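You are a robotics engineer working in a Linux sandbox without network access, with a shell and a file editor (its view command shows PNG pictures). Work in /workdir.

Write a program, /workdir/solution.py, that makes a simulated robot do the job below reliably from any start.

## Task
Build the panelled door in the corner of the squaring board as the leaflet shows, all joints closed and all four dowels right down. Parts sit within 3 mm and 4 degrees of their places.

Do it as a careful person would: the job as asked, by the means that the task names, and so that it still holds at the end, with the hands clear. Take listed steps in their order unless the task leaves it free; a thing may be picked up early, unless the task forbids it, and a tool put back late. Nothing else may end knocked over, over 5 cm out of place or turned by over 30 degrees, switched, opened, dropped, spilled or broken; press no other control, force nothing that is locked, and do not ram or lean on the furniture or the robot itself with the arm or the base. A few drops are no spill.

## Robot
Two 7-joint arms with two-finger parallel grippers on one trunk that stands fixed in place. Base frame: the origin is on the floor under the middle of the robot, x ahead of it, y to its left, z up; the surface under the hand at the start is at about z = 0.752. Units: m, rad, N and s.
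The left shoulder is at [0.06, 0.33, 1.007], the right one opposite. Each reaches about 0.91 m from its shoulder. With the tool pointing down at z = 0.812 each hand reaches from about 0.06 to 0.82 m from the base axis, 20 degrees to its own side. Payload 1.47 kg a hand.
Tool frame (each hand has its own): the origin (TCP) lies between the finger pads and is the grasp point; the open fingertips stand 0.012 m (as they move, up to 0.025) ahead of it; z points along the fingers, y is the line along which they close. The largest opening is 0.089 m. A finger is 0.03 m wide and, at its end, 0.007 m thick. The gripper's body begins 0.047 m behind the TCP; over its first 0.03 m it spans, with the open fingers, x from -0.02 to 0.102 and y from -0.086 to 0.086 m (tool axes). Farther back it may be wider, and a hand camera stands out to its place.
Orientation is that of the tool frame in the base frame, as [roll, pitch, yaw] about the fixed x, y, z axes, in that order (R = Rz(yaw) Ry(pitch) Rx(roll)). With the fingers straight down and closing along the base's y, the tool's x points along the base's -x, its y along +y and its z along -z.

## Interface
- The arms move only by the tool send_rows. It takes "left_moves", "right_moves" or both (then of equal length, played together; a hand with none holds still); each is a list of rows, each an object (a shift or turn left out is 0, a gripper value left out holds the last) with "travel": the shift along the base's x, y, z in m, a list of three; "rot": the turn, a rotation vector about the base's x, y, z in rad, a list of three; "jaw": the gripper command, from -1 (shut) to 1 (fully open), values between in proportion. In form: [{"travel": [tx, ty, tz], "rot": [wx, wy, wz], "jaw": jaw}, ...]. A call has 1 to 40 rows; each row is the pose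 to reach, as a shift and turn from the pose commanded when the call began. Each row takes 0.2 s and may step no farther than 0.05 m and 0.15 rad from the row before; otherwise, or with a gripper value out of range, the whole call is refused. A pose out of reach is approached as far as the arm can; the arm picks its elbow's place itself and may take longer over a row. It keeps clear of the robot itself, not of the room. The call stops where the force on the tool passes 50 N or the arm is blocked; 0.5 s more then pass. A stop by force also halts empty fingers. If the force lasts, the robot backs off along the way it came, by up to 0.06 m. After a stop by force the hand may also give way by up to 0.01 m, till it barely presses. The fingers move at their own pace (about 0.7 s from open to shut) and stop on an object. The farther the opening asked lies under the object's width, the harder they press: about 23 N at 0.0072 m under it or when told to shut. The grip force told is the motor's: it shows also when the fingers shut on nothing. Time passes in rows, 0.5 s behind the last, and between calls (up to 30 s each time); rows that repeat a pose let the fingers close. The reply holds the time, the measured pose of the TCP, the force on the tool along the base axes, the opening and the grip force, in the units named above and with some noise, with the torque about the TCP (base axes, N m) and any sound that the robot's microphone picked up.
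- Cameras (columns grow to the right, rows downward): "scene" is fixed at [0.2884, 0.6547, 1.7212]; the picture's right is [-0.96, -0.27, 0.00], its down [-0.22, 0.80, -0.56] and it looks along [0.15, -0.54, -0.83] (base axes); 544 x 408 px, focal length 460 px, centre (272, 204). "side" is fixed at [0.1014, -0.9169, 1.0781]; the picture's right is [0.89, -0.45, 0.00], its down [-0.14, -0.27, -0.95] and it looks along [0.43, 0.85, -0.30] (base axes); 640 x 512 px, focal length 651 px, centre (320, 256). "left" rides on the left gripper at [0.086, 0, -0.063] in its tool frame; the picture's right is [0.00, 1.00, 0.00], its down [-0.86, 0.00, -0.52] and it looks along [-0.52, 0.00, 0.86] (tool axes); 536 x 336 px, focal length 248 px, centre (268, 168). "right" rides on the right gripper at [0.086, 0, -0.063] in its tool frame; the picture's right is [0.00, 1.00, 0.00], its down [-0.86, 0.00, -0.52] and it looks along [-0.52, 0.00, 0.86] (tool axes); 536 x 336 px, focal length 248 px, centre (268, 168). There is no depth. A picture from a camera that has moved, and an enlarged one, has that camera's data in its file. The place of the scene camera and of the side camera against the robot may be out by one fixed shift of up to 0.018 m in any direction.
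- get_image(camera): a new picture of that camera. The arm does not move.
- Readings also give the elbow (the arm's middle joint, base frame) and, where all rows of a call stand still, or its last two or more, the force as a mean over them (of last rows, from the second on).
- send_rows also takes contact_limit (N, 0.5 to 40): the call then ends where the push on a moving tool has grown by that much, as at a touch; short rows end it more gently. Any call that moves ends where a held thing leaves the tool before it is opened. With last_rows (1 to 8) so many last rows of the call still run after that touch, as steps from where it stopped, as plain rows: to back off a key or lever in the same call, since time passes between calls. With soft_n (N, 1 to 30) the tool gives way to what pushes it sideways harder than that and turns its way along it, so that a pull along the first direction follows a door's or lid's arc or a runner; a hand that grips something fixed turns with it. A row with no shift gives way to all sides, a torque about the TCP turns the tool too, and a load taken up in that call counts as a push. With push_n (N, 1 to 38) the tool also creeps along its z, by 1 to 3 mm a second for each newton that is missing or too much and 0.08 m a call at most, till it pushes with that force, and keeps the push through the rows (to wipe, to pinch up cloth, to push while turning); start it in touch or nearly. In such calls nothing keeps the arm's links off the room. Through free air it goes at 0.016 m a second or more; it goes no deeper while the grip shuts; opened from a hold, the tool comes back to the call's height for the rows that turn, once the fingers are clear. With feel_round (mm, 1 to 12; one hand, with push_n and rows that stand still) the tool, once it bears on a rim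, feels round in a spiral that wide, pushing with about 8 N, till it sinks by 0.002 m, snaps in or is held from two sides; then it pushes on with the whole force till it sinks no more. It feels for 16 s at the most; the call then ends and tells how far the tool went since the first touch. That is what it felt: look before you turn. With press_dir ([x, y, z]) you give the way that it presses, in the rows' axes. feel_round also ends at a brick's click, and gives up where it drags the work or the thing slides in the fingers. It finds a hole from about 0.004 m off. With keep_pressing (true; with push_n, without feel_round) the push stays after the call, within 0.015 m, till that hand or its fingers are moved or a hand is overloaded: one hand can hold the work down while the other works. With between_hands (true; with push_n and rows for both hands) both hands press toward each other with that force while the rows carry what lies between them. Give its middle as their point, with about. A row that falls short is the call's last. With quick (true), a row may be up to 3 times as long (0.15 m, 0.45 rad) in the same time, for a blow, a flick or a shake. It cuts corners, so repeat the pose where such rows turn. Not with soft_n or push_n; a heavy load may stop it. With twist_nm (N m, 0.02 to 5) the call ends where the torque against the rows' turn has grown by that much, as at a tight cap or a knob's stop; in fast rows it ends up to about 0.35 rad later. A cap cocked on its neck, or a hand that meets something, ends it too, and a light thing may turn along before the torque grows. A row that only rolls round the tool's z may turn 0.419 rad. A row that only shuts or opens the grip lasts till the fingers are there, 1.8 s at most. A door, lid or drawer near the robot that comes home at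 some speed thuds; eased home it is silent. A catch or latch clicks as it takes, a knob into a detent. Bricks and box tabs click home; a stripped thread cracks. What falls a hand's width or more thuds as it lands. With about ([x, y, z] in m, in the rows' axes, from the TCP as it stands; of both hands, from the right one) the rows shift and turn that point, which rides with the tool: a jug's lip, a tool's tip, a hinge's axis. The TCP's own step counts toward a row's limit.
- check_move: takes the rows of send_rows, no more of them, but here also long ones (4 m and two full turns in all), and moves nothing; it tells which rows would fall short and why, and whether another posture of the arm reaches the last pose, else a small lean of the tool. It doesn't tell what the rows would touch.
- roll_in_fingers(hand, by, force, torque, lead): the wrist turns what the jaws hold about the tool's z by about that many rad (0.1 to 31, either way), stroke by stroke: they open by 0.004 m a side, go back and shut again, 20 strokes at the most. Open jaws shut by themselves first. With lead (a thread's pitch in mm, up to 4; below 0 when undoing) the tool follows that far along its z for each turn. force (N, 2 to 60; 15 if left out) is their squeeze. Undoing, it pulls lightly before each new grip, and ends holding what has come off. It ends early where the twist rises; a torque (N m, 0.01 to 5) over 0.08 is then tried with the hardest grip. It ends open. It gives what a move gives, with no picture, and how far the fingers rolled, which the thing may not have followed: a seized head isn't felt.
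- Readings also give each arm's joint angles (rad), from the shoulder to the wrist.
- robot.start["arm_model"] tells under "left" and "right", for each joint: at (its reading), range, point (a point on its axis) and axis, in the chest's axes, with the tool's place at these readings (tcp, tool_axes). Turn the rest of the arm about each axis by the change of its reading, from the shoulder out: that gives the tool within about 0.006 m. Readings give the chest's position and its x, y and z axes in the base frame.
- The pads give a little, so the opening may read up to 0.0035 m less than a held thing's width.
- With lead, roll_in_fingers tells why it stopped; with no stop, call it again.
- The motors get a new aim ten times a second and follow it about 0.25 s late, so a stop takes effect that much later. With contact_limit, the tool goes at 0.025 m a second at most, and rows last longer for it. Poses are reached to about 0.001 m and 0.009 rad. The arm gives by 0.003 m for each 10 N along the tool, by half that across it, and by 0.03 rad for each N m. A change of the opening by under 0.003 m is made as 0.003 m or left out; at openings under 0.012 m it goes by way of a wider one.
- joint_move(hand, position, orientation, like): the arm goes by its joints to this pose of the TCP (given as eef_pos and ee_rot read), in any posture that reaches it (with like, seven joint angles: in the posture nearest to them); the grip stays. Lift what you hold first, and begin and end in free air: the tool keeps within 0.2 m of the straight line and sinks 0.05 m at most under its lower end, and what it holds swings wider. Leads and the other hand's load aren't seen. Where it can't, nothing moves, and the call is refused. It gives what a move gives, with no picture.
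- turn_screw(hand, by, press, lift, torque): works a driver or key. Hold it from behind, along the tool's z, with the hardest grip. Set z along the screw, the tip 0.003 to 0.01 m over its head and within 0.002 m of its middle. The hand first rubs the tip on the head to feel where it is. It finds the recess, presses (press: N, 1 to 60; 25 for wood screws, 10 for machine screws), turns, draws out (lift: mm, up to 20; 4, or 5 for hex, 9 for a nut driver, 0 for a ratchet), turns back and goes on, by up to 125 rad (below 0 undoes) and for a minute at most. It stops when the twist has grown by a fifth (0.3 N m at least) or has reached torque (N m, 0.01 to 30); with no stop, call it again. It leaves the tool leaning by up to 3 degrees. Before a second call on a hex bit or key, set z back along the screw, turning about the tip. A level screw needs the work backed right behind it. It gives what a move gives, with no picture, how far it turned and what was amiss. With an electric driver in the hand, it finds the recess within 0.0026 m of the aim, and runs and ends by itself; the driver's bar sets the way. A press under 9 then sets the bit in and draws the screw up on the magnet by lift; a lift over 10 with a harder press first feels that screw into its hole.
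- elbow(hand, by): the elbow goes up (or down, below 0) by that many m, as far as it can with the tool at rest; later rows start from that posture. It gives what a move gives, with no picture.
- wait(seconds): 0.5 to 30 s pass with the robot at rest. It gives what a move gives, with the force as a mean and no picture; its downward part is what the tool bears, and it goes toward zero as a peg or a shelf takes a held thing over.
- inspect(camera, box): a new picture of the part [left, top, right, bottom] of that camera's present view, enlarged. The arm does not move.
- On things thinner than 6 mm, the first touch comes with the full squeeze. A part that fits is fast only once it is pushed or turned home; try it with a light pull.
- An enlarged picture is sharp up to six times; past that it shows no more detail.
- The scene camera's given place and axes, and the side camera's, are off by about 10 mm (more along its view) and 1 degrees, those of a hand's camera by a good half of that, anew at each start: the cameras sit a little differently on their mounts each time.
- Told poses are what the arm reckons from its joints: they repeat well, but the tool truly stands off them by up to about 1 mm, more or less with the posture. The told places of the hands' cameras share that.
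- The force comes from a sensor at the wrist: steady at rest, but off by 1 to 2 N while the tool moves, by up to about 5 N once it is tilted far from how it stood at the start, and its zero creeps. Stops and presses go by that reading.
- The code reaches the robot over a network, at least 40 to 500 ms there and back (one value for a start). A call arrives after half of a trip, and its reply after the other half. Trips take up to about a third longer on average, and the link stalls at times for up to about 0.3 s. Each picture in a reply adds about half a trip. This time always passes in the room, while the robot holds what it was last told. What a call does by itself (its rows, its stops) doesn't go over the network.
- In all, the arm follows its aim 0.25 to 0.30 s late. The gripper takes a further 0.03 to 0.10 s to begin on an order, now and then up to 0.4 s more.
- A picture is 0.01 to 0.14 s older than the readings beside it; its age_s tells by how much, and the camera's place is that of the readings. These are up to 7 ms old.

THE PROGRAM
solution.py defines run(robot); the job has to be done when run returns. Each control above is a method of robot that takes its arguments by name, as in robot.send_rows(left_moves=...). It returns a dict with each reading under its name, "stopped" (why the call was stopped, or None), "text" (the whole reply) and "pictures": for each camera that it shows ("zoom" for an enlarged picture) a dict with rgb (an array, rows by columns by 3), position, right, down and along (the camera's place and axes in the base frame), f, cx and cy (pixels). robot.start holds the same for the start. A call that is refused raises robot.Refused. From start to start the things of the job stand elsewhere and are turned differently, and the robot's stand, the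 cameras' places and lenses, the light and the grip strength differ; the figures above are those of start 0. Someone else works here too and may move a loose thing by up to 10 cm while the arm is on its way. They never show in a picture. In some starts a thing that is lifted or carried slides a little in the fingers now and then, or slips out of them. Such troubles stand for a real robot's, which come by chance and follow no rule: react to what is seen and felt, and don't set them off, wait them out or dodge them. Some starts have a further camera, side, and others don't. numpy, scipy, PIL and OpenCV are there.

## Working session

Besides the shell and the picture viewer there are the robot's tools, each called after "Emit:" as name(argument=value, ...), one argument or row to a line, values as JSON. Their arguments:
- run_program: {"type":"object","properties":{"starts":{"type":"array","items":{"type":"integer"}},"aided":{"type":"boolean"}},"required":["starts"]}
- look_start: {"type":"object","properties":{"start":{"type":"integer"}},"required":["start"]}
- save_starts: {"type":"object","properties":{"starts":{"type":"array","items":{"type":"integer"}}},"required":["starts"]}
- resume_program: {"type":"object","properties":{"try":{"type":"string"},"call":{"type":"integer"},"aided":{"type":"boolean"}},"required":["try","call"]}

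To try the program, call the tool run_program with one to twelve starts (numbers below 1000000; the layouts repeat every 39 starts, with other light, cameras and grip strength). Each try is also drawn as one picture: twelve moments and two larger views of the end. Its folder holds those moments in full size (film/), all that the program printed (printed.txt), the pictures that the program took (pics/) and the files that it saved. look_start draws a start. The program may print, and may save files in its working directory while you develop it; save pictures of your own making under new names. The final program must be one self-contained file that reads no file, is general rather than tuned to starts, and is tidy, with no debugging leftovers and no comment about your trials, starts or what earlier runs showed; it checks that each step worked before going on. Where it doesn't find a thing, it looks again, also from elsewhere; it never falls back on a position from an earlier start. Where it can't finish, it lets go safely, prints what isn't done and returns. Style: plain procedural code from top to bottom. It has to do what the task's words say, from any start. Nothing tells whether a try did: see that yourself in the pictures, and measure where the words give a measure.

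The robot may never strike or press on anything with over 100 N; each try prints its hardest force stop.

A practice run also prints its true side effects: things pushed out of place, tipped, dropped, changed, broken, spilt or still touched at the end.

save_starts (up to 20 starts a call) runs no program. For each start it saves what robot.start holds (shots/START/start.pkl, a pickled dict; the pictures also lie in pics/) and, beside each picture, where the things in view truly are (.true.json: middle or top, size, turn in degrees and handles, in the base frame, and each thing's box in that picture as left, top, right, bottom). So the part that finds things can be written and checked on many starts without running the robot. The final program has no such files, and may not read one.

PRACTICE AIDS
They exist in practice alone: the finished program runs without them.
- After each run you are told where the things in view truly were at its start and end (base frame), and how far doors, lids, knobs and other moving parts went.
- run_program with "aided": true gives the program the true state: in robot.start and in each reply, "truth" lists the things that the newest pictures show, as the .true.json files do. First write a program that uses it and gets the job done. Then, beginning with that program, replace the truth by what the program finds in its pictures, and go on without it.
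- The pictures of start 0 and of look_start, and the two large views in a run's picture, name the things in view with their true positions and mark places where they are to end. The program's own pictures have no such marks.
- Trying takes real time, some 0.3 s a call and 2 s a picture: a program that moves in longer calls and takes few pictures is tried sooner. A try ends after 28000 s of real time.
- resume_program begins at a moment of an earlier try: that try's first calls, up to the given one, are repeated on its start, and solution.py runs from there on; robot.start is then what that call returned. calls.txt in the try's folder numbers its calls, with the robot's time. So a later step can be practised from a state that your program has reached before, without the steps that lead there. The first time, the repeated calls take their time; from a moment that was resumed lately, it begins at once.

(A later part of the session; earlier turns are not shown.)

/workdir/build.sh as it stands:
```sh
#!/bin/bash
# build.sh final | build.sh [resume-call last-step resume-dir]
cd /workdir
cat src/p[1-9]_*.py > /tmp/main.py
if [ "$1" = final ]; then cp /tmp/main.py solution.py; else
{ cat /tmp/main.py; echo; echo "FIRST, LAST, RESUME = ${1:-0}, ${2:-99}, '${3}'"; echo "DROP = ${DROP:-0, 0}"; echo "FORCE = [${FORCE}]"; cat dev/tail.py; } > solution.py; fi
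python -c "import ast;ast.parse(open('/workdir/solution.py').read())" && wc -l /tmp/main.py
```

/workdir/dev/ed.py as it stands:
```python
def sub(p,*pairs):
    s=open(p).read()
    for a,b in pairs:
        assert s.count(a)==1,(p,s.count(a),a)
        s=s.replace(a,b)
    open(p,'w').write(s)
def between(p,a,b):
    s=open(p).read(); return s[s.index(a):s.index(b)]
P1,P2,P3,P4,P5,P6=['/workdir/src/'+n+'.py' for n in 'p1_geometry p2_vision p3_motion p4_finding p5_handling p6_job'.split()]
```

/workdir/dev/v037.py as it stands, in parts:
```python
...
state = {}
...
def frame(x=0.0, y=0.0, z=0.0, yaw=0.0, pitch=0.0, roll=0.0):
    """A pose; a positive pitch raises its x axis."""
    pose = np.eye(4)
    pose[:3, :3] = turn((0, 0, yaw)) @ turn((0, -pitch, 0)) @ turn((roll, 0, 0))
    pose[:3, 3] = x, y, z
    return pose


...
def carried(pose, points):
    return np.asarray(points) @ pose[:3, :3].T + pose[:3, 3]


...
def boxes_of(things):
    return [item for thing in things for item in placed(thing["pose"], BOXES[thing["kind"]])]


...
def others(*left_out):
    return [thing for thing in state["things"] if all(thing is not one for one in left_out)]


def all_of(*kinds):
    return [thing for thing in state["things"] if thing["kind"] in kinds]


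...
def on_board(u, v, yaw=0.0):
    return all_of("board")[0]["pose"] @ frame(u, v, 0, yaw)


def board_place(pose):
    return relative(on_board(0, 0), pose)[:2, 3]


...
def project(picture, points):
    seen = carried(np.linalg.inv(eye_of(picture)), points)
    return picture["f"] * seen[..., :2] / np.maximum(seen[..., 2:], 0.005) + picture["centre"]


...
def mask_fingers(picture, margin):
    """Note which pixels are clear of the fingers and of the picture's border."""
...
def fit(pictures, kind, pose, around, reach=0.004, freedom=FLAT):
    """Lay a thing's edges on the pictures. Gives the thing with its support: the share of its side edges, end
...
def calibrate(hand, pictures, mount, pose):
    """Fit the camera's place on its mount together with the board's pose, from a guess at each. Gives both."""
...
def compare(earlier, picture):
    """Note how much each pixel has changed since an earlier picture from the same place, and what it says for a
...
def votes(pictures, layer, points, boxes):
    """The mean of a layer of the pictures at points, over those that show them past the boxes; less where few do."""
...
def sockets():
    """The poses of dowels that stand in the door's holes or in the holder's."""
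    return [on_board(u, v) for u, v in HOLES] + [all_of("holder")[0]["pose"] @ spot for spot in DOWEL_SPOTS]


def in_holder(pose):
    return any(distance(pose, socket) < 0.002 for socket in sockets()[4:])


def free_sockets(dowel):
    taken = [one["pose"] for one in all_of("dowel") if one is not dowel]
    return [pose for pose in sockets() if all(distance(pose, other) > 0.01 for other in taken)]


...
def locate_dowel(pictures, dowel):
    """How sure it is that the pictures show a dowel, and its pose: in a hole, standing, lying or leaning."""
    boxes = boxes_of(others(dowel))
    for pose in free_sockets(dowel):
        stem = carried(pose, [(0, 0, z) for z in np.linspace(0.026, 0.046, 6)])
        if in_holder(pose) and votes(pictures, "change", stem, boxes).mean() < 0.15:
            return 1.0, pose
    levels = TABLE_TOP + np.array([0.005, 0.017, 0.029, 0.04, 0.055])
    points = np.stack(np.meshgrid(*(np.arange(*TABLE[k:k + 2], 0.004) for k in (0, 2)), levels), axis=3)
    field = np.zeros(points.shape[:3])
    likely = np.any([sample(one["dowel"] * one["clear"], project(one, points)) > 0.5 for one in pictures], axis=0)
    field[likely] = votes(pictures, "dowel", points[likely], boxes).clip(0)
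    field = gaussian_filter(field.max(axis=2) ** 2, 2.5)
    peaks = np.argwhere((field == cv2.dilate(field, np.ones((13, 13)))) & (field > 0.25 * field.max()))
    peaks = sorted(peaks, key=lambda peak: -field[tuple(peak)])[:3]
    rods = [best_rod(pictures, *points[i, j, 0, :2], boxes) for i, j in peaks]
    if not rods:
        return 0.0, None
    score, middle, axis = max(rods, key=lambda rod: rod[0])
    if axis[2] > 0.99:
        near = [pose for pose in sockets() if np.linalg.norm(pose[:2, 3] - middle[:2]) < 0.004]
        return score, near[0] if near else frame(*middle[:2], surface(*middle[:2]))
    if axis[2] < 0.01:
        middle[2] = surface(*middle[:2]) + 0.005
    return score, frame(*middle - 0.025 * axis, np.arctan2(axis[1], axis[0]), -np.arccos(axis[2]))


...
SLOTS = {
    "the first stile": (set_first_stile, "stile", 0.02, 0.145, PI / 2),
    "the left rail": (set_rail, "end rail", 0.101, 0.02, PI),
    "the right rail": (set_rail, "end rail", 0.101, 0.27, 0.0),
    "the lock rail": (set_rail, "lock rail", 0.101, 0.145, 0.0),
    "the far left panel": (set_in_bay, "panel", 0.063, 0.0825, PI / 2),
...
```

```bash
cd /workdir && ./build.sh final >/dev/null && cat > /tmp/f39.py <<'E'
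import pickle, json, glob, numpy as np, importlib.util, sys
from PIL import Image
from scipy.spatial.transform import Rotation
spec=importlib.util.spec_from_file_location('m',sys.argv[1]); m=importlib.util.module_from_spec(spec); spec.loader.exec_module(m)
np.set_printoptions(suppress=True,precision=2)
shots,mount,offset=pickle.load(open('/workdir/runs/040_start3921/shots.pkl','rb'))
ref={s['hand']:s for s in shots}
st=pickle.load(open(sorted(glob.glob('/workdir/runs/040_start3921/state*.pkl'))[-1],'rb'))[0]
things=shots[-1]['things']
print([t['kind'] for t in things])
board=[t for t in things if t['kind']=='board']
m.state.update(mount=mount,offset=offset,things=list(board))
holder={'kind':'holder','pose':m.frame(0.7025,0.3845,0.74,np.radians(7))}
m.state['things']+= [holder]+[t for t in things if t['kind']=='leaflet']
for name,(f,kind,u,v,yaw) in m.SLOTS.items():
    m.state['things'].append({'kind':kind,'pose':m.on_board(u,v,yaw),'slot':name})
ds=m.all_of('dowel'); ds[3]['pose']=min(m.sockets()[4:],key=lambda p:np.linalg.norm(p[:2,3]-(0.678,0.404)))
ps=sorted(glob.glob('/workdir/runs/039_start3921/pics/*.png'),key=lambda p:int(p.split('/')[-1].split('_')[0]))
ps=[p for p in ps if 585<=int(p.split('/')[-1].split('_')[0])]
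def load(p):
    h=p[:-4].split('_')[-1]; s=ref[h]; c=json.load(open(p[:-4]+'.json'))
    told=m.frame(*c['position']); told[:3,:3]=Rotation.from_matrix(np.transpose([c['right'],c['down'],c['along']])).as_matrix()
    q=dict(s,told=told,rgb=np.asarray(Image.open(p).convert('RGB'),np.float32),name=p.split('/')[-1]); q['hand pose']=told@np.linalg.inv(s['told'])@s['hand pose']
    m.mask_fingers(q,0.002); return q
P=[load(p) for p in ps]; print([p['name'][:3] for p in P])
num=lambda p:int(p['name'][:3])
wide=[p for p in P if 590<=num(p)<=623]; near=[p for p in P if 624<=num(p)<=648]
first=[p for p in P if 712<=num(p)<=736]; second=[p for p in P if 755<=num(p)<=778]; w2=[p for p in P if 780<=num(p)<=815]
for a,b in list(zip(near,first))+list(zip(near,second))+list(zip(wide[::-1],w2)): m.compare(a,b)
for nm,pics in (('first',first),('second',second),('second+wide',second+w2)):
    s,pose=m.locate_dowel(pics,ds[2]); print(nm,round(s,2),np.array(m.board_place(pose))*1e3,pose[2,2:])
    boxes=m.boxes_of(m.others(ds[2]))
    for sock in m.free_sockets(ds[2])[:2]:
        stem=m.carried(sock,[(0,0,z) for z in np.linspace(0.026,0.046,6)])
        print('    socket',np.array(m.board_place(sock))*1e3,m.votes(pics,'dowel',stem,boxes).mean().round(2),[m.votes([p],'dowel',stem,boxes).mean().round(2)*2 for p in pics])
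E
python /tmp/f39.py dev/v037.py
```

```text
['board']
['586', '591', '595', '599', '603', '610', '614', '618', '622', '627', '631', '635', '639', '643', '647', '651', '669', '693', '714', '718', '723', '727', '731', '735', '757', '761', '765', '769', '773', '777', '782', '786', '790', '794', '801', '805', '809', '813', '826', '858', '862']
first 0.27 [  21.43 -268.13] [0.   0.77]
    socket [25. 20.] -0.67 [np.float64(-0.64), np.float64(0.0), np.float64(-0.64), np.float64(-0.94), np.float64(-0.84), np.float64(-0.98)]
    socket [177.  20.] 0.35 [np.float64(0.82), np.float64(0.98), np.float64(-0.4), np.float64(0.0), np.float64(0.0), np.float64(0.0)]
second 0.26 [  19.43 -268.12] [0.   0.77]
    socket [25. 20.] -0.67 [np.float64(-0.62), np.float64(0.0), np.float64(-0.62), np.float64(-0.94), np.float64(-0.84), np.float64(-0.98)]
    socket [177.  20.] 0.02 [np.float64(-0.12), np.float64(0.06), np.float64(0.14), np.float64(0.0), np.float64(0.0), np.float64(0.0)]
second+wide 0.18 [  26.52 -317.27] [0.   0.77]
    socket [25. 20.] -0.73 [np.float64(-0.62), np.float64(0.0), np.float64(-0.62), np.float64(-0.94), np.float64(-0.84), np.float64(-0.98), np.float64(-0.98), np.float64(0.0), np.float64(-0.86), np.float64(0.0), np.float64(-0.68), np.float64(0.0), np.float64(0.0), np.float64(0.0)]
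    socket [177.  20.] 0.3 [np.float64(-0.12), np.float64(0.06), np.float64(0.14), np.float64(0.0), np.float64(0.0), np.float64(0.0), np.float64(0.2), np.float64(0.48), np.float64(0.24), np.float64(0.0), np.float64(0.66), np.float64(1.0), np.float64(0.0), np.float64(0.0)]
```

```bash
cd /workdir && cat >> /tmp/f39.py <<'E'
from PIL import ImageDraw
print('fit', [ (np.array(m.board_place(f['pose']))*1e3,f['support']) for f in (m.fit(second,'stile',s['pose'],m.others(s),0.004) for s in m.all_of('stile'))])
f=m.fit(second[3:],'holder',holder['pose'],[],0.006); print(f['pose'][:2,3],f['support'])
holder['pose']=f['pose']; ds[3]['pose']=min(m.sockets()[4:],key=lambda p:np.linalg.norm(p[:2,3]-(0.678,0.404)))
for nm,pics in (('first',first),('second',second),('second+wide',second+w2)):
    s,pose=m.locate_dowel(pics,ds[2]); print(nm,round(s,2),np.array(m.board_place(pose))*1e3,pose[2,2:])
out=Image.new('RGB',(900,600)); sock=m.on_board(.177,.02); stem=m.carried(sock,[(0,0,z) for z in np.linspace(0.026,0.046,6)])
for i,p in enumerate(second[:3]):
    q=m.project(p,stem); cx,cy=q.mean(0).astype(int)
    for j,img in enumerate((p['rgb'],np.dstack([(p['dowel']+1)*127]*3))):
        t=Image.fromarray(np.uint8(img)).crop((cx-25,cy-25,cx+25,cy+25)).resize((300,300)); d=ImageDraw.Draw(t)
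        for x,y in (q-(cx-25,cy-25)+.5)*6: d.ellipse((x-2,y-2,x+2,y+2),outline=(0,255,0))
        out.paste(t,(300*i,300*j))
out.save('/tmp/v39.png')
E
python /tmp/f39.py dev/v037.py | tail -5
```

```text
fit [(array([ 19.66, 147.92]), array([0.6 , 0.33, 0.27])), (array([176.49, 146.95]), array([0.53, 0.35, 0.21]))]
[0.7  0.38] [0.19 0.39  nan]
first 0.27 [  21.43 -268.13] [0.   0.77]
second 0.26 [  19.43 -268.12] [0.   0.77]
second+wide 0.18 [  26.52 -317.27] [0.   0.77]
```

View /tmp/v39.png

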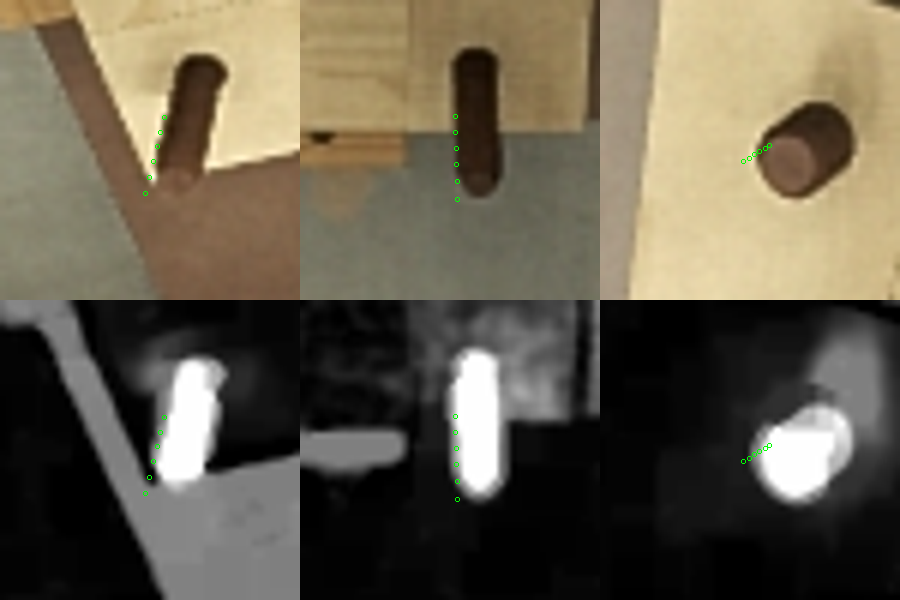

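```bash
cd /workdir && grep -n "calibrate(" -B6 -A8 src/p4_finding.py | cut -d- -f2- | head -50; python - <<'E'
s=open('/tmp/f39.py').read()
s=s.replace("P=[load(p) for p in ps]","""allp=sorted(glob.glob('/workdir/runs/039_start3921/pics/*.png'),key=lambda p:int(p.split('/')[-1].split('_')[0]))
cal=[load(p) for p in allp if 60<=int(p.split('/')[-1].split('_')[0])<=78 and 'left' in p]
b,mt=m.calibrate('left',cal,mount['left'],np.linalg.inv(offset['left'])@board[0]['pose']); print(len(cal),b['support'])
m.state['offset']['left']=board[0]['pose']@np.linalg.inv(b['pose'])@offset['left']
P=[load(p) for p in ps]""")
s=s.replace("holder['pose'],[],0.006)","holder['pose'],[],0.012)")
open('/tmp/f39.py','w').write(s)
E
python /tmp/f39.py dev/v037.py | sed 's/np.float64//g' | cut -c1-200
```

```text
    for _, pose in search(pictures, "board", BOARD_TOP, (0.45, 0.95, -0.3, 0.4), [], (PI - 0.4, PI + 0.4), 3):
        middle = carried(pose, (0.14, 0.14, 0))
        views = [look_at(hand, middle, offset) for offset in ((0, -0.155, 0.26), (0.13, 0, 0.23), (0, 0.155, 0.26))]
        fits = []
        for shift in sorted(itertools.product((0, 0.012, -0.012), repeat=3), key=np.linalg.norm):
            x, y, _ = pictures[-1]["told"][:3, :3] @ shift
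56:            fits.append(calibrate(hand, pictures + views, frame(*shift), frame(x, y) @ pose))
            if trust(fits[-1][0]) > 0.85:
                break
        board, state["mount"][hand] = max(fits, key=lambda pair: np.sum(pair[0]["support"][:2]))
        if trust(board) > 0.65:
            return board
        state["mount"][hand] = np.eye(4)
    raise Unfinished("the squaring board was not found")

['board']
4 [ 1.  1. nan]
['586', '591', '595', '599', '603', '610', '614', '618', '622', '627', '631', '635', '639', '643', '647', '651', '669', '693', '714', '718', '723', '727', '731', '735', '757', '761', '765', '769', '77
first 0.46 [184.18  16.82] [0.92 0.77]
    socket [25. 20.] -0.7 [(-0.82), (0.0), (-0.88), (-0.98), (-0.5), (-0.98)]
    socket [177.  20.] 0.71 [(1.0), (0.86), (0.98), (0.0), (0.0), (0.0)]
second 0.36 [177.  20.] [1.   0.75]
    socket [25. 20.] -0.68 [(-0.8), (0.0), (-0.84), (-0.98), (-0.48), (-1.0)]
    socket [177.  20.] 0.75 [(1.0), (1.0), (1.0), (0.0), (0.0), (0.0)]
second+wide 0.38 [177.  20.] [1.   0.75]
    socket [25. 20.] -0.68 [(-0.8), (0.0), (-0.84), (-0.98), (-0.48), (-1.0), (-0.38), (0.0), (-0.96), (0.0), (-0.68), (0.0), (0.0), (0.0)]
    socket [177.  20.] 0.8 [(1.0), (1.0), (1.0), (0.0), (0.0), (0.0), (0.66), (0.88), (1.0), (0.0), (0.66), (1.0), (0.0), (0.0)]
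fit [(array([ 20.38, 145.1 ]), array([0.99, 1.  , 0.95])), (array([181.43, 144.94]), array([ 1.,  1., nan]))]
[0.7  0.38] [0.97 0.99  nan]
first 0.46 [184.18  16.82] [0.92 0.77]
second 0.36 [177.  20.] [1.   0.75]
second+wide 0.38 [177.  20.] [1.   0.75]
```

```bash
cd /workdir && python - <<'E'
exec(open('/workdir/dev/ed.py').read())
sub(P4,('''        if in_holder(pose) and votes(pictures, "change", stem, boxes).mean() < 0.15:
            return 1.0, pose
''','''        unchanged = votes(pictures, "change", stem, boxes).mean() < 0.15
        newly_there = votes(pictures, "dowel", stem, boxes).mean() > 0.55
        if unchanged if in_holder(pose) else newly_there:
            return 1.0, pose
'''))
E
./build.sh final && awk 'length>120' solution.py | wc -l && cp solution.py dev/v041.py && cp -r src dev/src_041 && python /tmp/f39.py dev/v041.py | tail -3; diff dev/v037.py solution.py
```

```text
1617 /tmp/main.py
0
first 1.0 [177.  20.] [1.   0.75]
second 1.0 [177.  20.] [1.   0.75]
second+wide 1.0 [177.  20.] [1.   0.75]
940c940,942
<         if in_holder(pose) and votes(pictures, "change", stem, boxes).mean() < 0.15:
---
>         unchanged = votes(pictures, "change", stem, boxes).mean() < 0.15
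>         newly_there = votes(pictures, "dowel", stem, boxes).mean() > 0.55
>         if unchanged if in_holder(pose) else newly_there:
```

Emit:
run_program(
  starts=[7801,7803,7806,7808,7810,7812,7814,7816,7818,7821,7830,7834],
)

```text
start 7801: the program ran to its end; ended at 1252 s after 703 calls; force stops 0; side effects: none; picture: runs/041_start7801/film.png
truly, at the start (base frame, m): door stile middle [0.671, 0.164, 0.75], turned -177.0 degrees; end rail middle [0.422, 0.062, 0.75], turned -178.0 degrees; short muntin middle [0.421, -0.179, 0.75], turned -96.0 degrees; raised panel middle [0.561, -0.297, 0.75], turned -96.0 degrees; raised panel middle [0.462, -0.295, 0.75], turned -87.0 degrees; door stile middle [0.605, 0.244, 0.75], turned 3.0 degrees; end rail middle [0.642, 0.507, 0.75], turned 113.0 degrees; short muntin middle [0.743, -0.417, 0.75], turned 108.0 degrees; raised panel middle [0.641, -0.518, 0.75], turned 82.0 degrees; raised panel middle [0.53, -0.529, 0.75], turned 61.0 degrees; lock rail middle [0.719, -0.259, 0.75], turned 115.0 degrees; walnut dowel middle [0.591, 0.386, 0.771], turned -87.0 degrees; walnut dowel middle [0.635, 0.388, 0.771], turned -87.0 degrees; walnut dowel middle [0.594, 0.342, 0.771], turned -87.0 degrees; walnut dowel middle [0.638, 0.344, 0.771], turned -87.0 degrees; peg holder middle [0.615, 0.365, 0.752], turned -87.0 degrees
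truly, at the end (base frame, m): door stile middle [0.726, -0.05, 0.762], turned -90.0 degrees; end rail middle [0.645, -0.174, 0.762], turned 90.0 degrees; short muntin middle [0.645, -0.111, 0.762], turned -90.0 degrees; raised panel middle [0.683, 0.012, 0.762], turned -90.0 degrees; raised panel middle [0.684, -0.112, 0.762], turned -90.0 degrees; door stile middle [0.565, -0.049, 0.762], turned 90.0 degrees; end rail middle [0.645, 0.075, 0.762], turned -90.0 degrees; short muntin middle [0.645, 0.013, 0.762], turned -90.0 degrees; raised panel middle [0.607, -0.112, 0.762], turned -90.0 degrees; raised panel middle [0.607, 0.012, 0.762], turned 90.0 degrees; lock rail middle [0.645, -0.049, 0.762], turned 90.0 degrees; walnut dowel middle [0.721, 0.075, 0.777], turned -117.0 degrees; walnut dowel middle [0.721, -0.175, 0.777], turned -121.0 degrees; walnut dowel middle [0.57, -0.174, 0.777], turned -120.0 degrees; walnut dowel middle [0.569, 0.076, 0.777], turned -117.0 degrees; peg holder middle [0.613, 0.365, 0.752], turned -88.0 degrees

start 7803: the program ran to its end; ended at 1184 s after 702 calls; force stops 0; side effects: none; picture: runs/041_start7803/film.png
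truly, at the start (base frame, m): door stile middle [0.598, 0.122, 0.75], turned -2.0 degrees; end rail middle [0.487, 0.367, 0.75], turned 33.0 degrees; short muntin middle [0.656, -0.327, 0.75], turned -86.0 degrees; raised panel middle [0.565, -0.34, 0.75], turned -90.0 degrees; raised panel middle [0.478, -0.332, 0.75], turned 105.0 degrees; door stile middle [0.6, 0.192, 0.75], turned 0.0 degrees; end rail middle [0.657, 0.398, 0.75], turned 89.0 degrees; short muntin middle [0.691, -0.55, 0.75], turned 73.0 degrees; raised panel middle [0.597, -0.445, 0.75], turned -173.0 degrees; raised panel middle [0.461, -0.488, 0.75], turned -82.0 degrees; lock rail middle [0.737, -0.381, 0.75], turned -162.0 degrees; walnut dowel middle [0.748, 0.32, 0.771], turned -96.0 degrees; walnut dowel middle [0.792, 0.316, 0.771], turned -96.0 degrees; walnut dowel middle [0.743, 0.276, 0.771], turned -96.0 degrees; walnut dowel middle [0.787, 0.272, 0.771], turned -96.0 degrees; peg holder middle [0.768, 0.296, 0.752], turned -96.0 degrees
truly, at the end (base frame, m): door stile middle [0.726, -0.1, 0.762], turned -90.0 degrees; end rail middle [0.645, 0.025, 0.762], turned -90.0 degrees; short muntin middle [0.644, -0.037, 0.762], turned 90.0 degrees; raised panel middle [0.683, -0.162, 0.762], turned 90.0 degrees; raised panel middle [0.683, -0.037, 0.762], turned -90.0 degrees; door stile middle [0.565, -0.099, 0.762], turned 90.0 degrees; end rail middle [0.645, -0.224, 0.762], turned 90.0 degrees; short muntin middle [0.645, -0.162, 0.762], turned -90.0 degrees; raised panel middle [0.607, -0.037, 0.762], turned -90.0 degrees; raised panel middle [0.607, -0.162, 0.762], turned 90.0 degrees; lock rail middle [0.645, -0.1, 0.762], turned -90.0 degrees; walnut dowel middle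 [0.569, 0.025, 0.777], turned -116.0 degrees; walnut dowel middle [0.721, 0.025, 0.777], turned -117.0 degrees; walnut dowel middle [0.569, -0.224, 0.777], turned -180.0 degrees; walnut dowel middle [0.721, -0.225, 0.777], turned -117.0 degrees

start 7806: the program ran to its end; ended at 1119 s after 735 calls; force stops 0; side effects: none; picture: runs/041_start7806/film.png
truly, at the start (base frame, m): door stile middle [0.497, 0.071, 0.75], turned 0.0 degrees; end rail middle [0.426, 0.198, 0.75], turned -90.0 degrees; short muntin middle [0.619, -0.394, 0.75], turned 92.0 degrees; raised panel middle [0.428, -0.404, 0.75], turned -90.0 degrees; raised panel middle [0.344, -0.365, 0.75], turned 104.0 degrees; door stile middle [0.503, 0.135, 0.75], turned 3.0 degrees; end rail middle [0.546, 0.323, 0.75], turned -84.0 degrees; short muntin middle [0.703, -0.342, 0.75], turned 90.0 degrees; raised panel middle [0.5, -0.543, 0.75], turned -87.0 degrees; raised panel middle [0.367, -0.551, 0.75], turned -107.0 degrees; lock rail middle [0.781, -0.458, 0.75], turned 173.0 degrees; walnut dowel middle [0.573, 0.249, 0.771], turned -96.0 degrees; walnut dowel middle [0.617, 0.245, 0.771], turned -96.0 degrees; walnut dowel middle [0.568, 0.206, 0.771], turned -96.0 degrees; walnut dowel middle [0.612, 0.201, 0.771], turned -96.0 degrees; peg holder middle [0.592, 0.225, 0.752], turned -96.0 degrees
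truly, at the end (base frame, m): door stile middle [0.626, -0.15, 0.762], turned -90.0 degrees; end rail middle [0.545, -0.025, 0.762], turned -90.0 degrees; short muntin middle [0.546, -0.087, 0.762], turned -90.0 degrees; raised panel middle [0.584, -0.212, 0.762], turned 90.0 degrees; raised panel middle [0.584, -0.087, 0.762], turned -90.0 degrees; door stile middle [0.465, -0.149, 0.762], turned 90.0 degrees; end rail middle [0.545, -0.274, 0.762], turned 90.0 degrees; short muntin middle [0.546, -0.212, 0.762], turned 90.0 degrees; raised panel middle [0.508, -0.087, 0.762], turned 90.0 degrees; raised panel middle [0.509, -0.212, 0.762], turned 90.0 degrees; lock rail middle [0.545, -0.149, 0.762], turned -90.0 degrees; walnut dowel middle [0.621, -0.275, 0.777], turned -152.0 degrees; walnut dowel middle [0.621, -0.025, 0.777], turned -117.0 degrees; walnut dowel middle [0.47, -0.275, 0.777], turned -150.0 degrees; walnut dowel middle [0.469, -0.025, 0.777], turned -120.0 degrees

start 7808: the program ran to its end; ended at 1267 s after 752 calls; force stops 0; side effects: none; picture: runs/041_start7808/film.png
truly, at the start (base frame, m): door stile middle [0.565, 0.115, 0.75], turned -2.0 degrees; end rail middle [0.523, 0.28, 0.75], turned -88.0 degrees; short muntin middle [0.648, -0.349, 0.75], turned -87.0 degrees; raised panel middle [0.575, -0.344, 0.75], turned -93.0 degrees; raised panel middle [0.461, -0.375, 0.75], turned 100.0 degrees; door stile middle [0.571, 0.202, 0.75], turned 2.0 degrees; end rail middle [0.549, 0.419, 0.75], turned -47.0 degrees; short muntin middle [0.799, -0.4, 0.75], turned 0.0 degrees; raised panel middle [0.569, -0.463, 0.75], turned -94.0 degrees; raised panel middle [0.534, -0.574, 0.75], turned 174.0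 degrees; lock rail middle [0.703, -0.368, 0.75], turned -1.0 degrees; walnut dowel middle [0.67, 0.332, 0.771], turned -84.0 degrees; walnut dowel middle [0.714, 0.337, 0.771], turned -84.0 degrees; walnut dowel middle [0.675, 0.289, 0.771], turned -84.0 degrees; walnut dowel middle [0.719, 0.293, 0.771], turned -84.0 degrees; peg holder middle [0.695, 0.313, 0.752], turned -84.0 degrees
truly, at the end (base frame, m): door stile middle [0.726, -0.1, 0.762], turned -90.0 degrees; end rail middle [0.646, 0.025, 0.762], turned -90.0 degrees; short muntin middle [0.646, -0.037, 0.762], turned 90.0 degrees; raised panel middle [0.683, -0.037, 0.762], turned -90.0 degrees; raised panel middle [0.684, -0.162, 0.762], turned -90.0 degrees; door stile middle [0.565, -0.099, 0.762], turned 90.0 degrees; end rail middle [0.645, -0.224, 0.762], turned 90.0 degrees; short muntin middle [0.646, -0.162, 0.762], turned 90.0 degrees; raised panel middle [0.607, -0.038, 0.762], turned 90.0 degrees; raised panel middle [0.607, -0.162, 0.762], turned -90.0 degrees; lock rail middle [0.645, -0.099, 0.762], turned 90.0 degrees; walnut dowel middle [0.569, 0.026, 0.777], turned -117.0 degrees; walnut dowel middle [0.721, 0.025, 0.777], turned -119.0 degrees; walnut dowel middle [0.569, -0.224, 0.777], turned -153.0 degrees; walnut dowel middle [0.721, -0.225, 0.777], turned 146.0 degrees

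start 7810: the program ran to its end; ended at 1052 s after 710 calls; force stops 0; side effects: none; picture: runs/041_start7810/film.png
truly, at the start (base frame, m): door stile middle [0.495, 0.058, 0.75], turned 2.0 degrees; end rail middle [0.42, 0.22, 0.75], turned -90.0 degrees; short muntin middle [0.681, -0.421, 0.75], turned 101.0 degrees; raised panel middle [0.551, -0.45, 0.75], turned -178.0 degrees; raised panel middle [0.392, -0.392, 0.75], turned 117.0 degrees; door stile middle [0.522, 0.136, 0.75], turned 175.0 degrees; end rail middle [0.459, 0.358, 0.75], turned 136.0 degrees; short muntin middle [0.534, -0.366, 0.75], turned 16.0 degrees; raised panel middle [0.503, -0.642, 0.75], turned -116.0 degrees; raised panel middle [0.375, -0.558, 0.75], turned -17.0 degrees; lock rail middle [0.71, -0.55, 0.75], turned 90.0 degrees; walnut dowel middle [0.653, 0.292, 0.771], turned -122.0 degrees; walnut dowel middle [0.69, 0.268, 0.771], turned -122.0 degrees; walnut dowel middle [0.629, 0.255, 0.771], turned -122.0 degrees; walnut dowel middle [0.667, 0.231, 0.771], turned -122.0 degrees; peg holder middle [0.66, 0.262, 0.752], turned -122.0 degrees
truly, at the end (base frame, m): door stile middle [0.465, -0.15, 0.762], turned 90.0 degrees; end rail middle [0.545, -0.025, 0.762], turned -90.0 degrees; short muntin middle [0.545, -0.212, 0.762], turned -90.0 degrees; raised panel middle [0.584, -0.212, 0.762], turned -90.0 degrees; raised panel middle [0.583, -0.087, 0.762], turned 90.0 degrees; door stile middle [0.626, -0.15, 0.762], turned -90.0 degrees; end rail middle [0.545, -0.274, 0.762], turned 90.0 degrees; short muntin middle [0.546, -0.087, 0.762], turned 90.0 degrees; raised panel middle [0.507, -0.212, 0.762], turned 90.0 degrees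; raised panel middle [0.507, -0.087, 0.762], turned 90.0 degrees; lock rail middle [0.545, -0.15, 0.762], turned 90.0 degrees; walnut dowel middle [0.621, -0.275, 0.777], turned -151.0 degrees; walnut dowel middle [0.621, -0.025, 0.777], turned -180.0 degrees; walnut dowel middle [0.47, -0.024, 0.777], turned -180.0 degrees; walnut dowel middle [0.47, -0.274, 0.777], turned -150.0 degrees

start 7812: the program ran to its end; ended at 1264 s after 792 calls; force stops 0; side effects: none; picture: runs/041_start7812/film.png
truly, at the start (base frame, m): door stile middle [0.52, 0.106, 0.75], turned -2.0 degrees; end rail middle [0.436, 0.344, 0.75], turned 88.0 degrees; short muntin middle [0.749, -0.387, 0.75], turned 7.0 degrees; raised panel middle [0.467, -0.331, 0.75], turned -84.0 degrees; raised panel middle [0.372, -0.33, 0.75], turned -80.0 degrees; door stile middle [0.479, 0.192, 0.75], turned -2.0 degrees; end rail middle [0.749, 0.259, 0.75], turned -1.0 degrees; short muntin middle [0.517, -0.599, 0.75], turned 42.0 degrees; raised panel middle [0.378, -0.448, 0.75], turned -176.0 degrees; raised panel middle [0.38, -0.566, 0.75], turned -107.0 degrees; lock rail middle [0.578, -0.423, 0.75], turned 17.0 degrees; walnut dowel middle [0.571, 0.343, 0.771], turned -85.0 degrees; walnut dowel middle [0.615, 0.347, 0.771], turned -85.0 degrees; walnut dowel middle [0.575, 0.299, 0.771], turned -85.0 degrees; walnut dowel middle [0.619, 0.303, 0.771], turned -85.0 degrees; leaflet middle [0.821, -0.074, 0.873], turned -102.0 degrees
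truly, at the end (base frame, m): door stile middle [0.465, -0.099, 0.762], turned 90.0 degrees; end rail middle [0.546, 0.025, 0.762], turned -90.0 degrees; short muntin middle [0.545, -0.037, 0.762], turned 90.0 degrees; raised panel middle [0.583, -0.162, 0.762], turned 90.0 degrees; raised panel middle [0.583, -0.038, 0.762], turned 90.0 degrees; door stile middle [0.626, -0.1, 0.762], turned -90.0 degrees; end rail middle [0.545, -0.224, 0.762], turned 90.0 degrees; short muntin middle [0.545, -0.162, 0.762], turned 90.0 degrees; raised panel middle [0.507, -0.038, 0.762], turned -90.0 degrees; raised panel middle [0.507, -0.162, 0.762], turned 90.0 degrees; lock rail middle [0.545, -0.1, 0.762], turned 90.0 degrees; walnut dowel middle [0.47, 0.025, 0.777], turned -120.0 degrees; walnut dowel middle [0.621, 0.025, 0.777], turned -135.0 degrees; walnut dowel middle [0.47, -0.225, 0.777], turned 63.0 degrees; walnut dowel middle [0.621, -0.225, 0.777], turned -121.0 degrees; peg holder middle [0.594, 0.322, 0.752], turned -84.0 degrees

start 7814: the program ran to its end; ended at 1143 s after 743 calls; force stops 0; side effects: none; picture: runs/041_start7814/film.png
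truly, at the start (base frame, m): door stile middle [0.635, 0.164, 0.75], turned -6.0 degrees; end rail middle [0.519, 0.326, 0.75], turned -91.0 degrees; short muntin middle [0.642, -0.299, 0.75], turned -84.0 degrees; raised panel middle [0.559, -0.328, 0.75], turned -96.0 degrees; raised panel middle [0.472, -0.289, 0.75], turned 94.0 degrees; door stile middle [0.649, 0.237, 0.75], turned -179.0 degrees; end rail middle [0.486, 0.496, 0.75], turned -34.0 degrees; short muntin middle [0.642, -0.431, 0.75], turned -90.0 degrees; raised panel middle [0.541, -0.469, 0.75], turned -75.0 degrees; raised panel middle [0.442, -0.496, 0.75], turned -73.0 degrees; lock rail middle [0.716, -0.379, 0.75], turned -173.0 degrees; walnut dowel middle [0.705, 0.381, 0.771], turned -75.0 degrees; walnut dowel middle [0.748, 0.392, 0.771], turned -75.0 degrees; walnut dowel middle [0.716, 0.338, 0.771], turned -75.0 degrees; walnut dowel middle [0.759, 0.349, 0.771], turned -75.0 degrees
truly, at the end (base frame, m): door stile middle [0.726, -0.05, 0.762], turned -90.0 degrees; end rail middle [0.646, 0.075, 0.762], turned -90.0 degrees; short muntin middle [0.646, 0.013, 0.762], turned 90.0 degrees; raised panel middle [0.684, -0.112, 0.762], turned -90.0 degrees; raised panel middle [0.683, 0.013, 0.762], turned 90.0 degrees; door stile middle [0.565, -0.049, 0.762], turned 90.0 degrees; end rail middle [0.645, -0.174, 0.762], turned 90.0 degrees; short muntin middle [0.645, -0.112, 0.762], turned 90.0 degrees; raised panel middle [0.607, 0.013, 0.762], turned 90.0 degrees; raised panel middle [0.607, -0.112, 0.762], turned 90.0 degrees; lock rail middle [0.645, -0.05, 0.762], turned -90.0 degrees; walnut dowel middle [0.721, -0.175, 0.777], turned -118.0 degrees; walnut dowel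 middle [0.721, 0.075, 0.777], turned -119.0 degrees; walnut dowel middle [0.57, -0.174, 0.777], turned -120.0 degrees; walnut dowel middle [0.569, 0.076, 0.777], turned -121.0 degrees

start 7816: the program ran to its end; ended at 1280 s after 748 calls; force stops 0; side effects: none; picture: runs/041_start7816/film.png
truly, at the start (base frame, m): door stile middle [0.608, 0.235, 0.75], turned 1.0 degrees; end rail middle [0.546, 0.39, 0.75], turned -98.0 degrees; short muntin middle [0.705, -0.264, 0.75], turned -32.0 degrees; raised panel middle [0.555, -0.248, 0.75], turned -91.0 degrees; raised panel middle [0.474, -0.25, 0.75], turned -95.0 degrees; door stile middle [0.59, 0.303, 0.75], turned -2.0 degrees; end rail middle [0.571, 0.492, 0.75], turned 92.0 degrees; short muntin middle [0.663, -0.434, 0.75], turned -2.0 degrees; raised panel middle [0.56, -0.42, 0.75], turned 84.0 degrees; raised panel middle [0.47, -0.39, 0.75], turned -87.0 degrees; lock rail middle [0.831, -0.379, 0.75], turned 76.0 degrees; walnut dowel middle [0.677, 0.416, 0.771], turned -92.0 degrees; walnut dowel middle [0.721, 0.414, 0.771], turned -92.0 degrees; walnut dowel middle [0.676, 0.372, 0.771], turned -92.0 degrees; walnut dowel middle [0.72, 0.37, 0.771], turned -92.0 degrees; peg holder middle [0.699, 0.393, 0.752], turned -92.0 degrees
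truly, at the end (base frame, m): door stile middle [0.726, 0.0, 0.762], turned -90.0 degrees; end rail middle [0.646, 0.125, 0.762], turned -90.0 degrees; short muntin middle [0.645, 0.063, 0.762], turned 90.0 degrees; raised panel middle [0.684, -0.062, 0.762], turned 90.0 degrees; raised panel middle [0.683, 0.063, 0.762], turned -90.0 degrees; door stile middle [0.565, 0.001, 0.762], turned 90.0 degrees; end rail middle [0.645, -0.124, 0.762], turned 90.0 degrees; short muntin middle [0.645, -0.062, 0.762], turned 90.0 degrees; raised panel middle [0.607, -0.062, 0.762], turned -90.0 degrees; raised panel middle [0.607, 0.063, 0.762], turned 90.0 degrees; lock rail middle [0.645, 0.0, 0.762], turned 90.0 degrees; walnut dowel middle [0.57, 0.125, 0.777], turned -119.0 degrees; walnut dowel middle [0.721, 0.125, 0.777], turned -118.0 degrees; walnut dowel middle [0.57, -0.125, 0.777], turned -117.0 degrees; walnut dowel middle [0.721, -0.125, 0.777], turned -117.0 degrees

start 7818: the program ran to its end; ended at 1017 s after 688 calls; force stops 0; side effects: none; picture: runs/041_start7818/film.png
truly, at the start (base frame, m): door stile middle [0.511, 0.266, 0.75], turned 2.0 degrees; end rail middle [0.529, 0.408, 0.75], turned -89.0 degrees; short muntin middle [0.649, -0.158, 0.75], turned 159.0 degrees; raised panel middle [0.531, -0.202, 0.75], turned -97.0 degrees; raised panel middle [0.436, -0.178, 0.75], turned -84.0 degrees; door stile middle [0.56, 0.337, 0.75], turned -1.0 degrees; end rail middle [0.522, 0.494, 0.75], turned -95.0 degrees; short muntin middle [0.597, -0.363, 0.75], turned -91.0 degrees; raised panel middle [0.499, -0.424, 0.75], turned -92.0 degrees; raised panel middle [0.409, -0.311, 0.75], turned -70.0 degrees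; lock rail middle [0.706, -0.3, 0.75], turned 161.0 degrees; walnut dowel middle [0.687, 0.502, 0.771], turned -93.0 degrees; walnut dowel middle [0.731, 0.5, 0.771], turned -93.0 degrees; walnut dowel middle [0.685, 0.458, 0.771], turned -93.0 degrees; walnut dowel middle [0.729, 0.456, 0.771], turned -93.0 degrees
truly, at the end (base frame, m): door stile middle [0.676, 0.05, 0.762], turned -90.0 degrees; end rail middle [0.596, 0.175, 0.762], turned -90.0 degrees; short muntin middle [0.595, 0.113, 0.762], turned -90.0 degrees; raised panel middle [0.634, -0.012, 0.762], turned -90.0 degrees; raised panel middle [0.633, 0.112, 0.762], turned -90.0 degrees; door stile middle [0.515, 0.051, 0.762], turned 90.0 degrees; end rail middle [0.595, -0.074, 0.762], turned 90.0 degrees; short muntin middle [0.596, -0.012, 0.762], turned 90.0 degrees; raised panel middle [0.558, -0.012, 0.762], turned 89.0 degrees; raised panel middle [0.557, 0.113, 0.762], turned 90.0 degrees; lock rail middle [0.595, 0.051, 0.762], turned 90.0 degrees; walnut dowel middle [0.52, 0.175, 0.777], turned -120.0 degrees; walnut dowel middle [0.671, 0.175, 0.777], turned -88.0 degrees; walnut dowel middle [0.519, -0.074, 0.777], turned -117.0 degrees; walnut dowel middle [0.671, -0.075, 0.777], turned -119.0 degrees

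start 7821: the program ran to its end; ended at 1368 s after 717 calls; force stops 0; side effects: none; picture: runs/041_start7821/film.png
truly, at the start (base frame, m): door stile middle [0.61, 0.18, 0.75], turned 3.0 degrees; end rail middle [0.513, 0.358, 0.75], turned -75.0 degrees; short muntin middle [0.64, -0.287, 0.75], turned -89.0 degrees; raised panel middle [0.573, -0.277, 0.75], turned -83.0 degrees; raised panel middle [0.464, -0.314, 0.75], turned -78.0 degrees; door stile middle [0.792, 0.431, 0.75], turned 90.0 degrees; end rail middle [0.537, 0.461, 0.75], turned 88.0 degrees; short muntin middle [0.895, -0.353, 0.75], turned -8.0 degrees; raised panel middle [0.605, -0.46, 0.75], turned 62.0 degrees; raised panel middle [0.499, -0.434, 0.75], turned 96.0 degrees; lock rail middle [0.696, -0.331, 0.75], turned 0.0 degrees; walnut dowel middle [0.678, 0.404, 0.771], turned -83.0 degrees; walnut dowel middle [0.722, 0.409, 0.771], turned -83.0 degrees; walnut dowel middle [0.683, 0.36, 0.771], turned -83.0 degrees; walnut dowel middle [0.727, 0.365, 0.771], turned -83.0 degrees
truly, at the end (base frame, m): door stile middle [0.726, -0.05, 0.762], turned -90.0 degrees; end rail middle [0.646, 0.075, 0.762], turned -90.0 degrees; short muntin middle [0.645, 0.013, 0.762], turned -90.0 degrees; raised panel middle [0.607, 0.012, 0.762], turned 90.0 degrees; raised panel middle [0.683, 0.013, 0.762], turned 89.0 degrees; door stile middle [0.565, -0.049, 0.762], turned 90.0 degrees; end rail middle [0.645, -0.174, 0.762], turned 90.0 degrees; short muntin middle [0.646, -0.112, 0.762], turned 90.0 degrees; raised panel middle [0.608, -0.112, 0.762], turned 90.0 degrees; raised panel middle [0.683, -0.112, 0.762], turned -90.0 degrees; lock rail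 middle [0.645, -0.05, 0.762], turned 90.0 degrees; walnut dowel middle [0.721, 0.075, 0.777], turned -118.0 degrees; walnut dowel middle [0.721, -0.175, 0.777], turned 151.0 degrees; walnut dowel middle [0.569, -0.175, 0.777], turned -119.0 degrees; walnut dowel middle [0.57, 0.075, 0.777], turned -117.0 degrees

start 7830: the program ran to its end; ended at 1222 s after 791 calls; force stops 0; side effects: none; picture: runs/041_start7830/film.png
truly, at the start (base frame, m): door stile middle [0.762, 0.177, 0.75], turned 0.0 degrees; end rail middle [0.585, 0.314, 0.75], turned -90.0 degrees; short muntin middle [0.808, -0.25, 0.75], turned -168.0 degrees; raised panel middle [0.661, -0.278, 0.75], turned -5.0 degrees; raised panel middle [0.51, -0.313, 0.75], turned 37.0 degrees; door stile middle [0.627, 0.238, 0.75], turned 1.0 degrees; end rail middle [0.544, 0.475, 0.75], turned -15.0 degrees; short muntin middle [0.654, -0.5, 0.75], turned -141.0 degrees; raised panel middle [0.625, -0.378, 0.75], turned 92.0 degrees; raised panel middle [0.505, -0.492, 0.75], turned -103.0 degrees; lock rail middle [0.767, -0.427, 0.75], turned -160.0 degrees; walnut dowel middle [0.67, 0.43, 0.771], turned -108.0 degrees; walnut dowel middle [0.656, 0.388, 0.771], turned -108.0 degrees; walnut dowel middle [0.698, 0.375, 0.771], turned -108.0 degrees; peg holder middle [0.684, 0.403, 0.752], turned -108.0 degrees
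truly, at the end (base frame, m): door stile middle [0.615, -0.049, 0.762], turned 90.0 degrees; end rail middle [0.696, 0.075, 0.762], turned -90.0 degrees; short muntin middle [0.694, 0.013, 0.762], turned -90.0 degrees; raised panel middle [0.733, -0.112, 0.762], turned 90.0 degrees; raised panel middle [0.732, 0.012, 0.762], turned 90.0 degrees; door stile middle [0.776, -0.05, 0.762], turned -90.0 degrees; end rail middle [0.695, -0.174, 0.762], turned 90.0 degrees; short muntin middle [0.695, -0.112, 0.762], turned -90.0 degrees; raised panel middle [0.657, 0.012, 0.762], turned -90.0 degrees; raised panel middle [0.657, -0.112, 0.762], turned 90.0 degrees; lock rail middle [0.695, -0.05, 0.762], turned -90.0 degrees; walnut dowel middle [0.771, 0.075, 0.777], turned -151.0 degrees; walnut dowel middle [0.771, -0.175, 0.777], turned 153.0 degrees; walnut dowel middle [0.619, -0.174, 0.777], turned -180.0 degrees

start 7834: the program ran to its end; ended at 1177 s after 731 calls; force stops 0; side effects: none; picture: runs/041_start7834/film.png
truly, at the start (base frame, m): door stile middle [0.587, 0.253, 0.75], turned -1.0 degrees; end rail middle [0.861, 0.391, 0.75], turned -167.0 degrees; short muntin middle [0.745, -0.207, 0.75], turned 103.0 degrees; raised panel middle [0.528, -0.182, 0.75], turned 113.0 degrees; raised panel middle [0.419, -0.233, 0.75], turned -93.0 degrees; door stile middle [0.536, 0.337, 0.75], turned -9.0 degrees; end rail middle [0.496, 0.536, 0.75], turned -54.0 degrees; short muntin middle [0.663, -0.399, 0.75], turned -19.0 degrees; raised panel middle [0.575, -0.302, 0.75], turned -92.0 degrees; raised panel middle [0.466, -0.378, 0.75], turned 146.0 degrees; lock rail middle [0.672, -0.262, 0.75], turned -4.0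 degrees; walnut dowel middle [0.636, 0.507, 0.771], turned -94.0 degrees; walnut dowel middle [0.68, 0.504, 0.771], turned -94.0 degrees; walnut dowel middle [0.633, 0.463, 0.771], turned -94.0 degrees; walnut dowel middle [0.677, 0.46, 0.771], turned -94.0 degrees
truly, at the end (base frame, m): door stile middle [0.515, 0.051, 0.762], turned 90.0 degrees; end rail middle [0.595, -0.074, 0.762], turned 90.0 degrees; short muntin middle [0.596, 0.113, 0.762], turned -90.0 degrees; raised panel middle [0.633, 0.112, 0.762], turned -90.0 degrees; raised panel middle [0.633, -0.012, 0.762], turned -90.0 degrees; door stile middle [0.676, 0.05, 0.762], turned -90.0 degrees; end rail middle [0.596, 0.175, 0.762], turned -90.0 degrees; short muntin middle [0.595, -0.012, 0.762], turned 90.0 degrees; raised panel middle [0.557, 0.112, 0.762], turned -90.0 degrees; raised panel middle [0.557, -0.012, 0.762], turned -90.0 degrees; lock rail middle [0.596, 0.05, 0.762], turned -90.0 degrees; walnut dowel middle [0.52, 0.176, 0.777], turned -153.0 degrees; walnut dowel middle [0.671, 0.175, 0.777], turned -89.0 degrees; walnut dowel middle [0.519, -0.075, 0.777], turned -117.0 degrees; walnut dowel middle [0.671, -0.075, 0.777], turned -117.0 degrees; peg holder middle [0.655, 0.484, 0.752], turned -94.0 degrees
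```

```bash
cd /workdir && for d in runs/041_*; do echo -n "${d#runs/041_start}:$(ls $d/pics/*.png | wc -l)[$(cat $d/printed.txt)] "; done; python - <<'E'
import glob
from PIL import Image
ps=sorted(glob.glob('runs/041_start7830/pics/*.png'),key=lambda p:int(p.split('/')[-1].split('_')[0]))[-2:]
qs=sorted(glob.glob('runs/037_start303/pics/*.png'),key=lambda p:int(p.split('/')[-1].split('_')[0]))[-2:]
im=Image.new('RGB',(1072,672))
for i,p in enumerate(ps+qs): im.paste(Image.open(p).convert('RGB'),(536*(i%2),336*(i//2)))
im.save('/tmp/e7830.png')
E
cmp solution.py dev/v041.py && echo clean
```

```text
7801:105[] 7803:103[] 7806:111[] 7808:114[] 7810:107[] 7812:119[] 7814:110[] 7816:113[] 7818:103[] 7821:107[] 7830:118[] 7834:113[] clean
```

View /tmp/e7830.png

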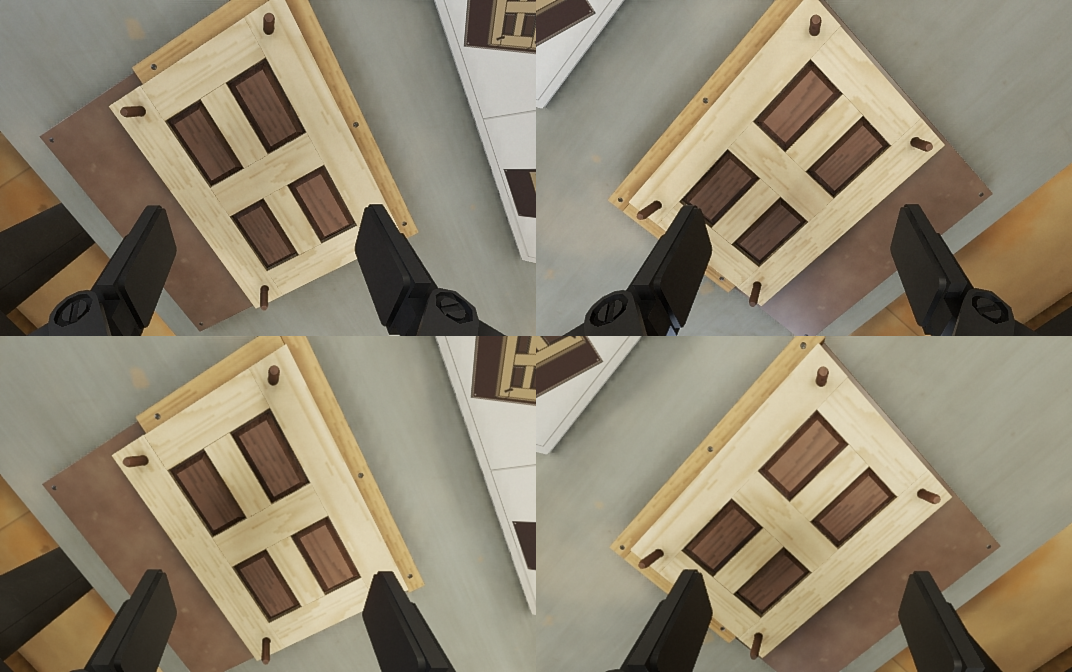

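```bash
cd /workdir && python - <<'E'
import glob, json, numpy as np
from PIL import Image, ImageDraw
tiles=[]
for d in sorted(glob.glob('runs/041_*')):
    ps=sorted([p for p in glob.glob(d+'/pics/*.png') if 'left' in p or 'right' in p],key=lambda p:int(p.split('/')[-1].split('_')[0]))
    n=[int(p.split('/')[-1].split('_')[0]) for p in ps]; z=np.array([json.load(open(p[:-4]+'.json'))['position'][2] for p in ps])
    ev=[]; i=16; seen=False
    while i<len(ps)-3:
        if np.ptp(z[i:i+3])<0.004 and 1.005<z[i]<1.045 and n[i+2]-n[i]<14:
            six=np.ptp(z[i:i+6])<0.008 and n[i]>550
            if six and not seen: seen=True
            else: ev.append((n[i],n[i]-n[i-1],'dowel' if six else '')); tiles.append((d[-4:],n[i],n[i]-n[i-1],ps[i-1],ps[i+(3 if six else 0)]))
            i+=6 if six else 3
        else: i+=1
    print(d[-4:],ev)
W,H,C=190,119,4
im=Image.new('RGB',((2*W+10)*C,H*((len(tiles)+C-1)//C)),(255,255,255))
for k,(s,n,g,a,b) in enumerate(tiles):
    for j,p in enumerate((a,b)):
        t=Image.open(p).convert('RGB').resize((W,H),Image.LANCZOS)
        if j==0: ImageDraw.Draw(t).text((2,2),f'{s} #{n} gap {g}',fill=(255,0,0))
        im.paste(t,((2*W+10)*(k%C)+W*j,H*(k//C)))
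im.save('/tmp/ev041.png')
E
```

```text
7801 [(637, 4, '')]
7803 [(623, 5, '')]
7806 [(89, 8, ''), (427, 12, ''), (667, 4, ''), (679, 4, '')]
7808 [(153, 8, ''), (669, 4, '')]
7810 [(270, 8, ''), (640, 5, ''), (652, 4, '')]
7812 [(358, 10, ''), (649, 4, ''), (688, 14, ''), (700, 4, ''), (789, 14, '')]
7814 [(124, 3, ''), (674, 4, '')]
7816 [(312, 8, ''), (520, 4, ''), (677, 4, '')]
7818 [(624, 4, '')]
7821 [(412, 13, ''), (653, 5, '')]
7830 [(88, 8, ''), (116, 13, ''), (367, 12, ''), (387, 11, ''), (717, 4, '')]
7834 [(202, 8, ''), (667, 4, '')]
```

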